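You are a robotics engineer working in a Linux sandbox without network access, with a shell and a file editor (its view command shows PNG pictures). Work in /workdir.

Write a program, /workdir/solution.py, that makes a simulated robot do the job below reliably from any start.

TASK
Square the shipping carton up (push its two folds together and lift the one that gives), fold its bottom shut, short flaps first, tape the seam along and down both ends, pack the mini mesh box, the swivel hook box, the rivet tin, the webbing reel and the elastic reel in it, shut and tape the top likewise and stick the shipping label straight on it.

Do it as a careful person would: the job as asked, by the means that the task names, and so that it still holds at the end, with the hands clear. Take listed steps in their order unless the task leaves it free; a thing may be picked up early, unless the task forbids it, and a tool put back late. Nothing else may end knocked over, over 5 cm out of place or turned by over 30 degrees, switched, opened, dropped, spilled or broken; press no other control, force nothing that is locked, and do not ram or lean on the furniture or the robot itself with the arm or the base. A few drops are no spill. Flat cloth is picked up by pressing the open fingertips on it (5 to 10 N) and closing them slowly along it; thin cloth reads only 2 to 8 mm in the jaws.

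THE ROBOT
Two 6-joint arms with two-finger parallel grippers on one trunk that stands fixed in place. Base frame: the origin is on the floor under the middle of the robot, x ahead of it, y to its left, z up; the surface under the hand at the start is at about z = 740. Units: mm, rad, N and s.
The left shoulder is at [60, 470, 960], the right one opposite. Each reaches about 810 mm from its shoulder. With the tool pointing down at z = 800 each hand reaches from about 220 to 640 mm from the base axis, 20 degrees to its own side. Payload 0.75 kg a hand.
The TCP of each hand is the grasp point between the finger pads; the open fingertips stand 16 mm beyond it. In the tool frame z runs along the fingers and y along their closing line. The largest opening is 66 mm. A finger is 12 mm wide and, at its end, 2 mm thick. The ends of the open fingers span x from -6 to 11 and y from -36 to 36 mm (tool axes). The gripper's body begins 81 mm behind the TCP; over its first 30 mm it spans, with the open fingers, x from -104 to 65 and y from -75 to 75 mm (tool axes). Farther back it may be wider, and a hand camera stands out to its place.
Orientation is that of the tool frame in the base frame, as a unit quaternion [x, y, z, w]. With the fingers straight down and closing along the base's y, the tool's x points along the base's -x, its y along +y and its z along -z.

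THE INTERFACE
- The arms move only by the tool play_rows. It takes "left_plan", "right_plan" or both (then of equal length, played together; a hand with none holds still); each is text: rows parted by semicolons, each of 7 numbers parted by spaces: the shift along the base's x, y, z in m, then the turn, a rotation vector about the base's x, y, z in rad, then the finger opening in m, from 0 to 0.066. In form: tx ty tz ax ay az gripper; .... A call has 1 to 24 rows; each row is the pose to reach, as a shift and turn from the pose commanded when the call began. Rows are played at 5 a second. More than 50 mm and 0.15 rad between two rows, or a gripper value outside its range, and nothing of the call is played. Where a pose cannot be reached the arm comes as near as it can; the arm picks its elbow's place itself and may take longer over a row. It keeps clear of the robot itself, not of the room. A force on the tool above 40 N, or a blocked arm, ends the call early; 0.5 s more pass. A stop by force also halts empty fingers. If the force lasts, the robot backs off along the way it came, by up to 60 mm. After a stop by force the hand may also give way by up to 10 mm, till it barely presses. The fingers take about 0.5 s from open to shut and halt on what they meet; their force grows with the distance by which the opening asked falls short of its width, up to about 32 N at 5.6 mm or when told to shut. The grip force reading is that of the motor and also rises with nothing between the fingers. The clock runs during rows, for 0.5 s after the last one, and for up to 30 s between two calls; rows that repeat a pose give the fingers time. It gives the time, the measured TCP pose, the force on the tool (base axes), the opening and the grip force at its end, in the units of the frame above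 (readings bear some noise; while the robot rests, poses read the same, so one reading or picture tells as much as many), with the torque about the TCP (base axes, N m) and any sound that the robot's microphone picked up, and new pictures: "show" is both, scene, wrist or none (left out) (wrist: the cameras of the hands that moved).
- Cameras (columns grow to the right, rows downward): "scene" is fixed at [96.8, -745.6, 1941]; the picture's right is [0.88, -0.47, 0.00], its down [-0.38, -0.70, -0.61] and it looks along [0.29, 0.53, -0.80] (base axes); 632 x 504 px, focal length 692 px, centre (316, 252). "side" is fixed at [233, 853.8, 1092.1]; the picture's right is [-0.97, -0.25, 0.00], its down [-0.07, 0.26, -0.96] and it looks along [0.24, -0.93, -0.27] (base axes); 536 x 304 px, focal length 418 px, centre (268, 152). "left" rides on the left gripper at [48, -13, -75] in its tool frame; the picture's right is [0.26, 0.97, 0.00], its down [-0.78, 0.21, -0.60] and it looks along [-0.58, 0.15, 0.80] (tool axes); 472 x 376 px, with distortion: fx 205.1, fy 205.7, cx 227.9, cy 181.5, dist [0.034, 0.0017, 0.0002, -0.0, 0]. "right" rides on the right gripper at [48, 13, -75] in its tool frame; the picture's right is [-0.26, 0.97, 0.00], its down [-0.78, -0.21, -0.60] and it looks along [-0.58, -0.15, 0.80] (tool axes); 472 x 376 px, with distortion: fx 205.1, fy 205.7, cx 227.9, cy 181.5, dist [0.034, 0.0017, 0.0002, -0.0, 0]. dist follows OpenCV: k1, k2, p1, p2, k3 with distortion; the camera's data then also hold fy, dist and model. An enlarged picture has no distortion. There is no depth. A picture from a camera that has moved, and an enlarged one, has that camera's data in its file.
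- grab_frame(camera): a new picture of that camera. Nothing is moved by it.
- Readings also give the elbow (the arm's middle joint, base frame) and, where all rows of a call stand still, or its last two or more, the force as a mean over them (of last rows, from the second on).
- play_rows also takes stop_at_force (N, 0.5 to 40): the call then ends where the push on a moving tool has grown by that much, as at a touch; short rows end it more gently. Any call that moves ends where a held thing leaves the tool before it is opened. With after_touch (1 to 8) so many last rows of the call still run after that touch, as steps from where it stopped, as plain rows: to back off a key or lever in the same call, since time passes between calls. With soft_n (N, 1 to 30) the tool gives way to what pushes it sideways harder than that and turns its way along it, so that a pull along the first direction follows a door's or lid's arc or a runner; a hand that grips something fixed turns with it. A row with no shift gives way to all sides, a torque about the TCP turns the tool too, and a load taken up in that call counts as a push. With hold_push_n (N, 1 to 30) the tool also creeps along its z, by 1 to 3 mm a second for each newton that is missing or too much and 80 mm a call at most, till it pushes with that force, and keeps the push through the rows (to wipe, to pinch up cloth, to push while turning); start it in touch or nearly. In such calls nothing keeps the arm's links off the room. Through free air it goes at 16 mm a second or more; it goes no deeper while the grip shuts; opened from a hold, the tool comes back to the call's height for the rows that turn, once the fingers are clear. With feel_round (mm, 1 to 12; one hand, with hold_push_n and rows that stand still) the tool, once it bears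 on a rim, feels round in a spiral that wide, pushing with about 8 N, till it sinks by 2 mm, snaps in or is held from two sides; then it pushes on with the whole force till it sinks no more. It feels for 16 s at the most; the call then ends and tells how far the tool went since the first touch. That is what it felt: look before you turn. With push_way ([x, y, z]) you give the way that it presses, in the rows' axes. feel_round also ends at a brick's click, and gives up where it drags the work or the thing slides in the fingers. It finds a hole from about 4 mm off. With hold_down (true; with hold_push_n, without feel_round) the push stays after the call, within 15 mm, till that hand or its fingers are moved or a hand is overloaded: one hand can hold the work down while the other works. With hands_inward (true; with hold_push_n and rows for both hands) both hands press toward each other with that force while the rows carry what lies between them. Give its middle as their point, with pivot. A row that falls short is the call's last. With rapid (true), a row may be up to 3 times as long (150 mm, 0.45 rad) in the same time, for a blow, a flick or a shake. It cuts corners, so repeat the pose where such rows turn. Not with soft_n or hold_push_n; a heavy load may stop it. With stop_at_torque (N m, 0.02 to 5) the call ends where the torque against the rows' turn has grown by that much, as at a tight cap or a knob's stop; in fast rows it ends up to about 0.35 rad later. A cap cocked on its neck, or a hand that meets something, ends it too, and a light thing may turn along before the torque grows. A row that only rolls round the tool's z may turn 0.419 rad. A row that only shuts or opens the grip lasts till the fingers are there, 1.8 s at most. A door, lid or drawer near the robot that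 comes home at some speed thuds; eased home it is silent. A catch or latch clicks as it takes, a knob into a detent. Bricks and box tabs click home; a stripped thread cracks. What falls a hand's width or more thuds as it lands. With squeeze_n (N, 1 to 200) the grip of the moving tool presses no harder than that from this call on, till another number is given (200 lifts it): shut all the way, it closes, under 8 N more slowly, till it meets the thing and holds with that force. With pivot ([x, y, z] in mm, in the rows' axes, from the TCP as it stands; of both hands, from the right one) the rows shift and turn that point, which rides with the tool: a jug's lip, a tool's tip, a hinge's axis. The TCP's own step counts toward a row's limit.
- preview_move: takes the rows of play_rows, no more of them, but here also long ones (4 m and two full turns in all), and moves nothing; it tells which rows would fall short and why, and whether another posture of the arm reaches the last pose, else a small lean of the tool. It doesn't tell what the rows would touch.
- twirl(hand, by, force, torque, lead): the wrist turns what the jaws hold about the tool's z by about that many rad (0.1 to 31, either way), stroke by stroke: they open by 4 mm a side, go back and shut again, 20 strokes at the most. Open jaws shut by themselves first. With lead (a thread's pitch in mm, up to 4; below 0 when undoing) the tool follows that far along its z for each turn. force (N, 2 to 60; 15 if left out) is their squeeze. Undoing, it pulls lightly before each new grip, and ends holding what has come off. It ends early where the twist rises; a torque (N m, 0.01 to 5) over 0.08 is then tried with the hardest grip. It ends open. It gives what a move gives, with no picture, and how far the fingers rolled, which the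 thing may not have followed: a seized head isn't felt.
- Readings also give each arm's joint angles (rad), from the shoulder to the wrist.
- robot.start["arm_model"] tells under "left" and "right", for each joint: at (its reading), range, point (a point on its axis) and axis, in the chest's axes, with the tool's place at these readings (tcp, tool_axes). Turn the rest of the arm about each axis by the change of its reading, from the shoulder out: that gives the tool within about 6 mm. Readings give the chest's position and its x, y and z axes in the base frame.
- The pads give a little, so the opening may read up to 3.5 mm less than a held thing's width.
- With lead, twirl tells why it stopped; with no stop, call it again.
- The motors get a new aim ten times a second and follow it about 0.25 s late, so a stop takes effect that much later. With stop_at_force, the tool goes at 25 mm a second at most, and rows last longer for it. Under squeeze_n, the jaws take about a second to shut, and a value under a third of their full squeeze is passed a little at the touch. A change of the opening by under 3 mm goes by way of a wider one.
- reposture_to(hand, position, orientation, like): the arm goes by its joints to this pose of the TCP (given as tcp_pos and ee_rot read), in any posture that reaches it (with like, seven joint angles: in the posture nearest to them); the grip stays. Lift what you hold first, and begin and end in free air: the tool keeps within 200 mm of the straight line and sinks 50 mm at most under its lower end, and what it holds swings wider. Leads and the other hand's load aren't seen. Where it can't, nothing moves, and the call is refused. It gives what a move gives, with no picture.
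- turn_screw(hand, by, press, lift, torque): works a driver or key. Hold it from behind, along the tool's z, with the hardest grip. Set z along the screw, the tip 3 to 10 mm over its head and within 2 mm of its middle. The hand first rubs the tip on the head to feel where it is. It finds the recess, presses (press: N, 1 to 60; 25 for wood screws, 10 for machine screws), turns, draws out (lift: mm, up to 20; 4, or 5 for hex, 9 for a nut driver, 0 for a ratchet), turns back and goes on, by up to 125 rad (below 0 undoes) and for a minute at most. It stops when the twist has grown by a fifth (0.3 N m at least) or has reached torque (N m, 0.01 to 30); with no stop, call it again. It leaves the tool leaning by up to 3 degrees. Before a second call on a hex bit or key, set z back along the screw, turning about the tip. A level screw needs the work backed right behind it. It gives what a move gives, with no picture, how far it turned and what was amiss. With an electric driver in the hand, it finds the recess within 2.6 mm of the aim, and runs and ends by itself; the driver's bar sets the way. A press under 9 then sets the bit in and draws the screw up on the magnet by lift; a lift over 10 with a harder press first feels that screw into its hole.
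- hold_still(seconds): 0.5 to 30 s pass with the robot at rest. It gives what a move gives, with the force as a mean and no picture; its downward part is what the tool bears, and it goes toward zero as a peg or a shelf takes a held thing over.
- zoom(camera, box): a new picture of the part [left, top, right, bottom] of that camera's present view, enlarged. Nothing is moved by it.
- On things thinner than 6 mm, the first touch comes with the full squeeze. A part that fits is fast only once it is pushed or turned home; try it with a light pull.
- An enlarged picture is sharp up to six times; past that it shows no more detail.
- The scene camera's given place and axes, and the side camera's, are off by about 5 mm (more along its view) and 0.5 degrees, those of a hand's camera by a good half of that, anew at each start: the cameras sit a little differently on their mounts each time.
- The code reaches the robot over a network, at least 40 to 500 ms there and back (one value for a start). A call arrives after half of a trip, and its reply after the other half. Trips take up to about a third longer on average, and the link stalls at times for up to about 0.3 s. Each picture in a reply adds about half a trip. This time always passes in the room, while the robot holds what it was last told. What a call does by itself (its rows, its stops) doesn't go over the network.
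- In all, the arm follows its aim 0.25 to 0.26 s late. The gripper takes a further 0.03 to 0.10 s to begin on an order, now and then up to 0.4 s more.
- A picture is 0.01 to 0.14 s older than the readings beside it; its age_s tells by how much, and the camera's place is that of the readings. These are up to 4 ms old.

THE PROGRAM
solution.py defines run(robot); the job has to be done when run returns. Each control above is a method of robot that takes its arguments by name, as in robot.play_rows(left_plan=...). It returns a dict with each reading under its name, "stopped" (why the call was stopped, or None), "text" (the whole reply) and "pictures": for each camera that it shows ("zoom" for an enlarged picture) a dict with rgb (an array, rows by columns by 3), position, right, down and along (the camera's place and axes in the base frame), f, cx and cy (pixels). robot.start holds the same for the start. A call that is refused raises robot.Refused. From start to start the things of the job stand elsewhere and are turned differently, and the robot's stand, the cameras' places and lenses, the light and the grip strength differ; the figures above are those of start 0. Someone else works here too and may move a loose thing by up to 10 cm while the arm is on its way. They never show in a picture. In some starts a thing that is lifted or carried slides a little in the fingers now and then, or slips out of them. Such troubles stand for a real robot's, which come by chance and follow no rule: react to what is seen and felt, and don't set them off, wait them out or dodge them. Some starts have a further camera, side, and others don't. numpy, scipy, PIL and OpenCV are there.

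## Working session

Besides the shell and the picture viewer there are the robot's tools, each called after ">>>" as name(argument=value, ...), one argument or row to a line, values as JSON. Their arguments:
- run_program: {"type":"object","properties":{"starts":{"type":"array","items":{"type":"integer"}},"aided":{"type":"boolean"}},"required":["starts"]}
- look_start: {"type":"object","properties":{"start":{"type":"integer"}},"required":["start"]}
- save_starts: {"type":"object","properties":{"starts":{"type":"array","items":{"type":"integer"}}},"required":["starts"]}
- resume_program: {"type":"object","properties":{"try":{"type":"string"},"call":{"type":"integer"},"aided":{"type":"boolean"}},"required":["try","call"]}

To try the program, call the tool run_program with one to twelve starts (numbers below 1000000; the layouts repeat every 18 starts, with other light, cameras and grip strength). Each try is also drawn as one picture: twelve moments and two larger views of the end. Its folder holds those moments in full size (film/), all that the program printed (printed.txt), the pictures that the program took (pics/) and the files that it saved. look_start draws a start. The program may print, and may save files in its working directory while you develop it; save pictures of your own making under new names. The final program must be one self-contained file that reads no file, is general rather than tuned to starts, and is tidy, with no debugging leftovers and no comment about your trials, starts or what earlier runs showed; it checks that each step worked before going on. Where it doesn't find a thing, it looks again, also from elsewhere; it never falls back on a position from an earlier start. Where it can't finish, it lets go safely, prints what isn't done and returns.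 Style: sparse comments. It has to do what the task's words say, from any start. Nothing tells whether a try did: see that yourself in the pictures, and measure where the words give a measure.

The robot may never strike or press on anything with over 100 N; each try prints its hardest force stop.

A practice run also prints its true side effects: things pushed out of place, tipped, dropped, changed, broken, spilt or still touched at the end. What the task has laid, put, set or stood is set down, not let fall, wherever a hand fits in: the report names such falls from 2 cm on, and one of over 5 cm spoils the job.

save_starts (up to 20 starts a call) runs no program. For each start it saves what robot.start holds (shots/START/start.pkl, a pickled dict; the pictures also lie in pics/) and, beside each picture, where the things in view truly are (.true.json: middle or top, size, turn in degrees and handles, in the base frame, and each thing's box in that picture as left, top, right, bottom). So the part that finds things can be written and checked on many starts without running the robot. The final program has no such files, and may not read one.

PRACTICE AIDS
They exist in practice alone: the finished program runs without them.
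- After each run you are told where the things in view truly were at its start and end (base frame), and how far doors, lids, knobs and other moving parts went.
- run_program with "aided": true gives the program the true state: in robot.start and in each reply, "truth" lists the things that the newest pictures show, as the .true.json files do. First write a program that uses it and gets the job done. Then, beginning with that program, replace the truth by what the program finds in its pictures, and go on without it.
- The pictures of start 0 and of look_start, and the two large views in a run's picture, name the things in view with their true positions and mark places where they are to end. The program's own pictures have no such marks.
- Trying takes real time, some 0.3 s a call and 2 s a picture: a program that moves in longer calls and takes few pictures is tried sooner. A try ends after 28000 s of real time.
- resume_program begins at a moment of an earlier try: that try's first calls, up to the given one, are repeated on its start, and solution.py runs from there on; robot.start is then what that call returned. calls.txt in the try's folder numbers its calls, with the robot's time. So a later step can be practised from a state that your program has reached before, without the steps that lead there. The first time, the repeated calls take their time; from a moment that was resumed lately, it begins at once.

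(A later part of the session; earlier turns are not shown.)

View /workdir/m3.png

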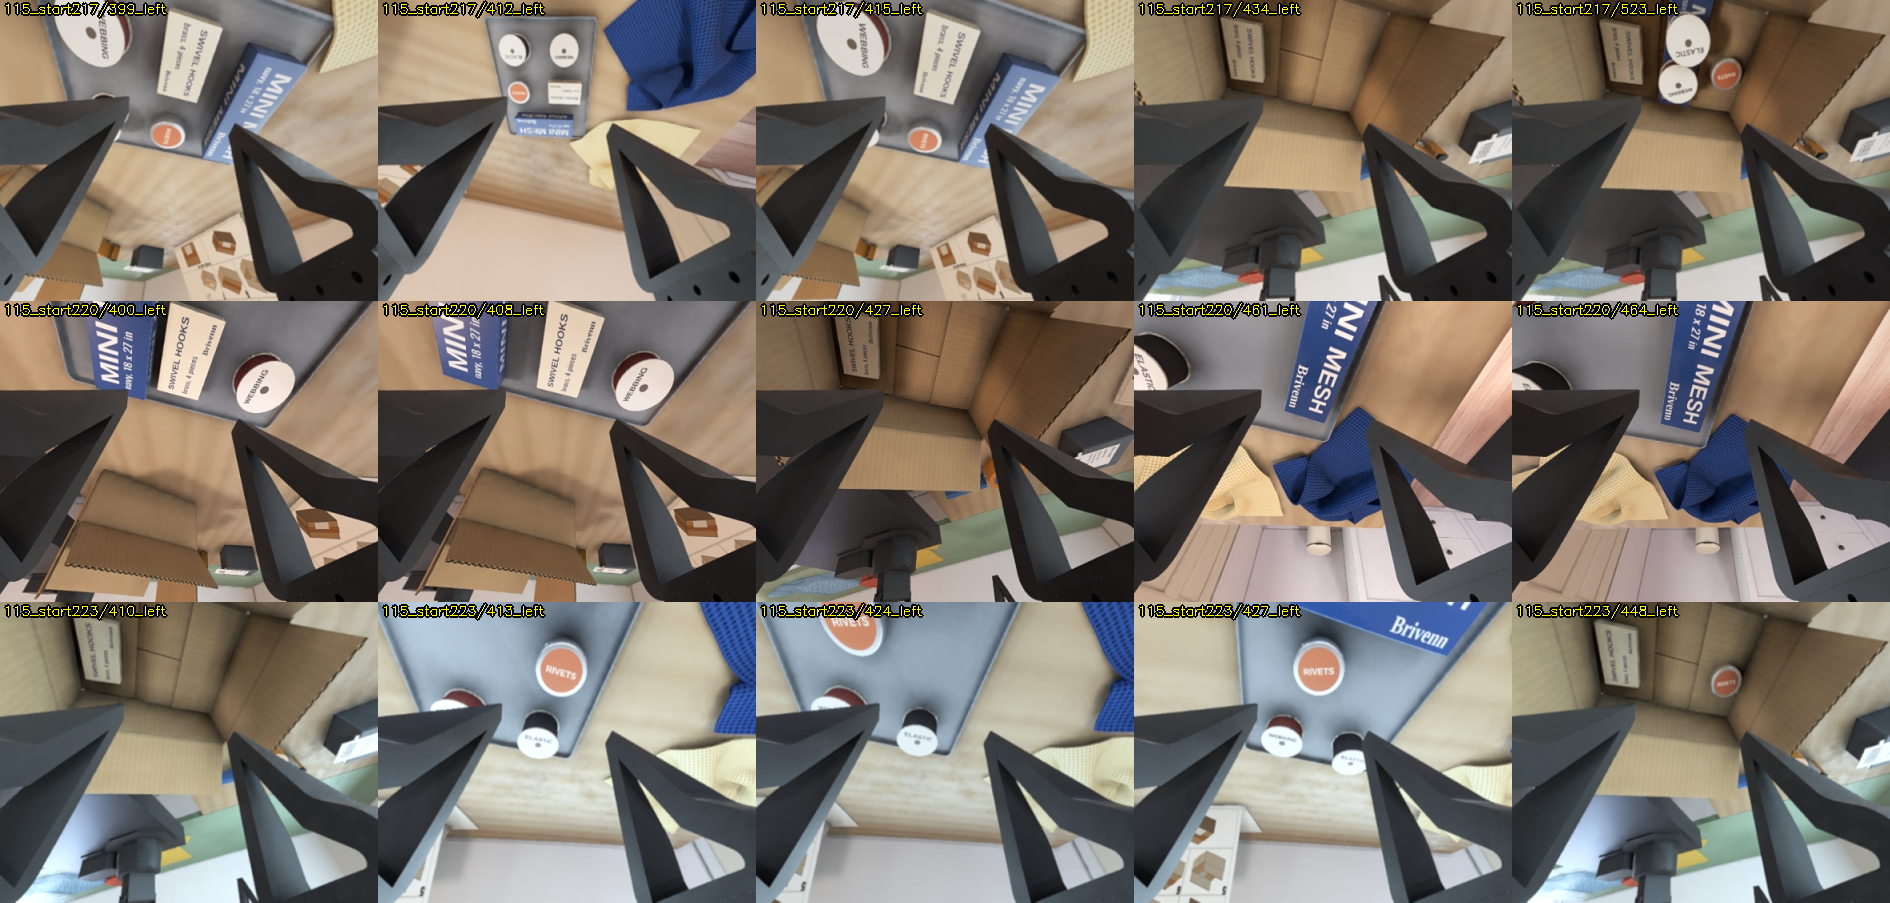

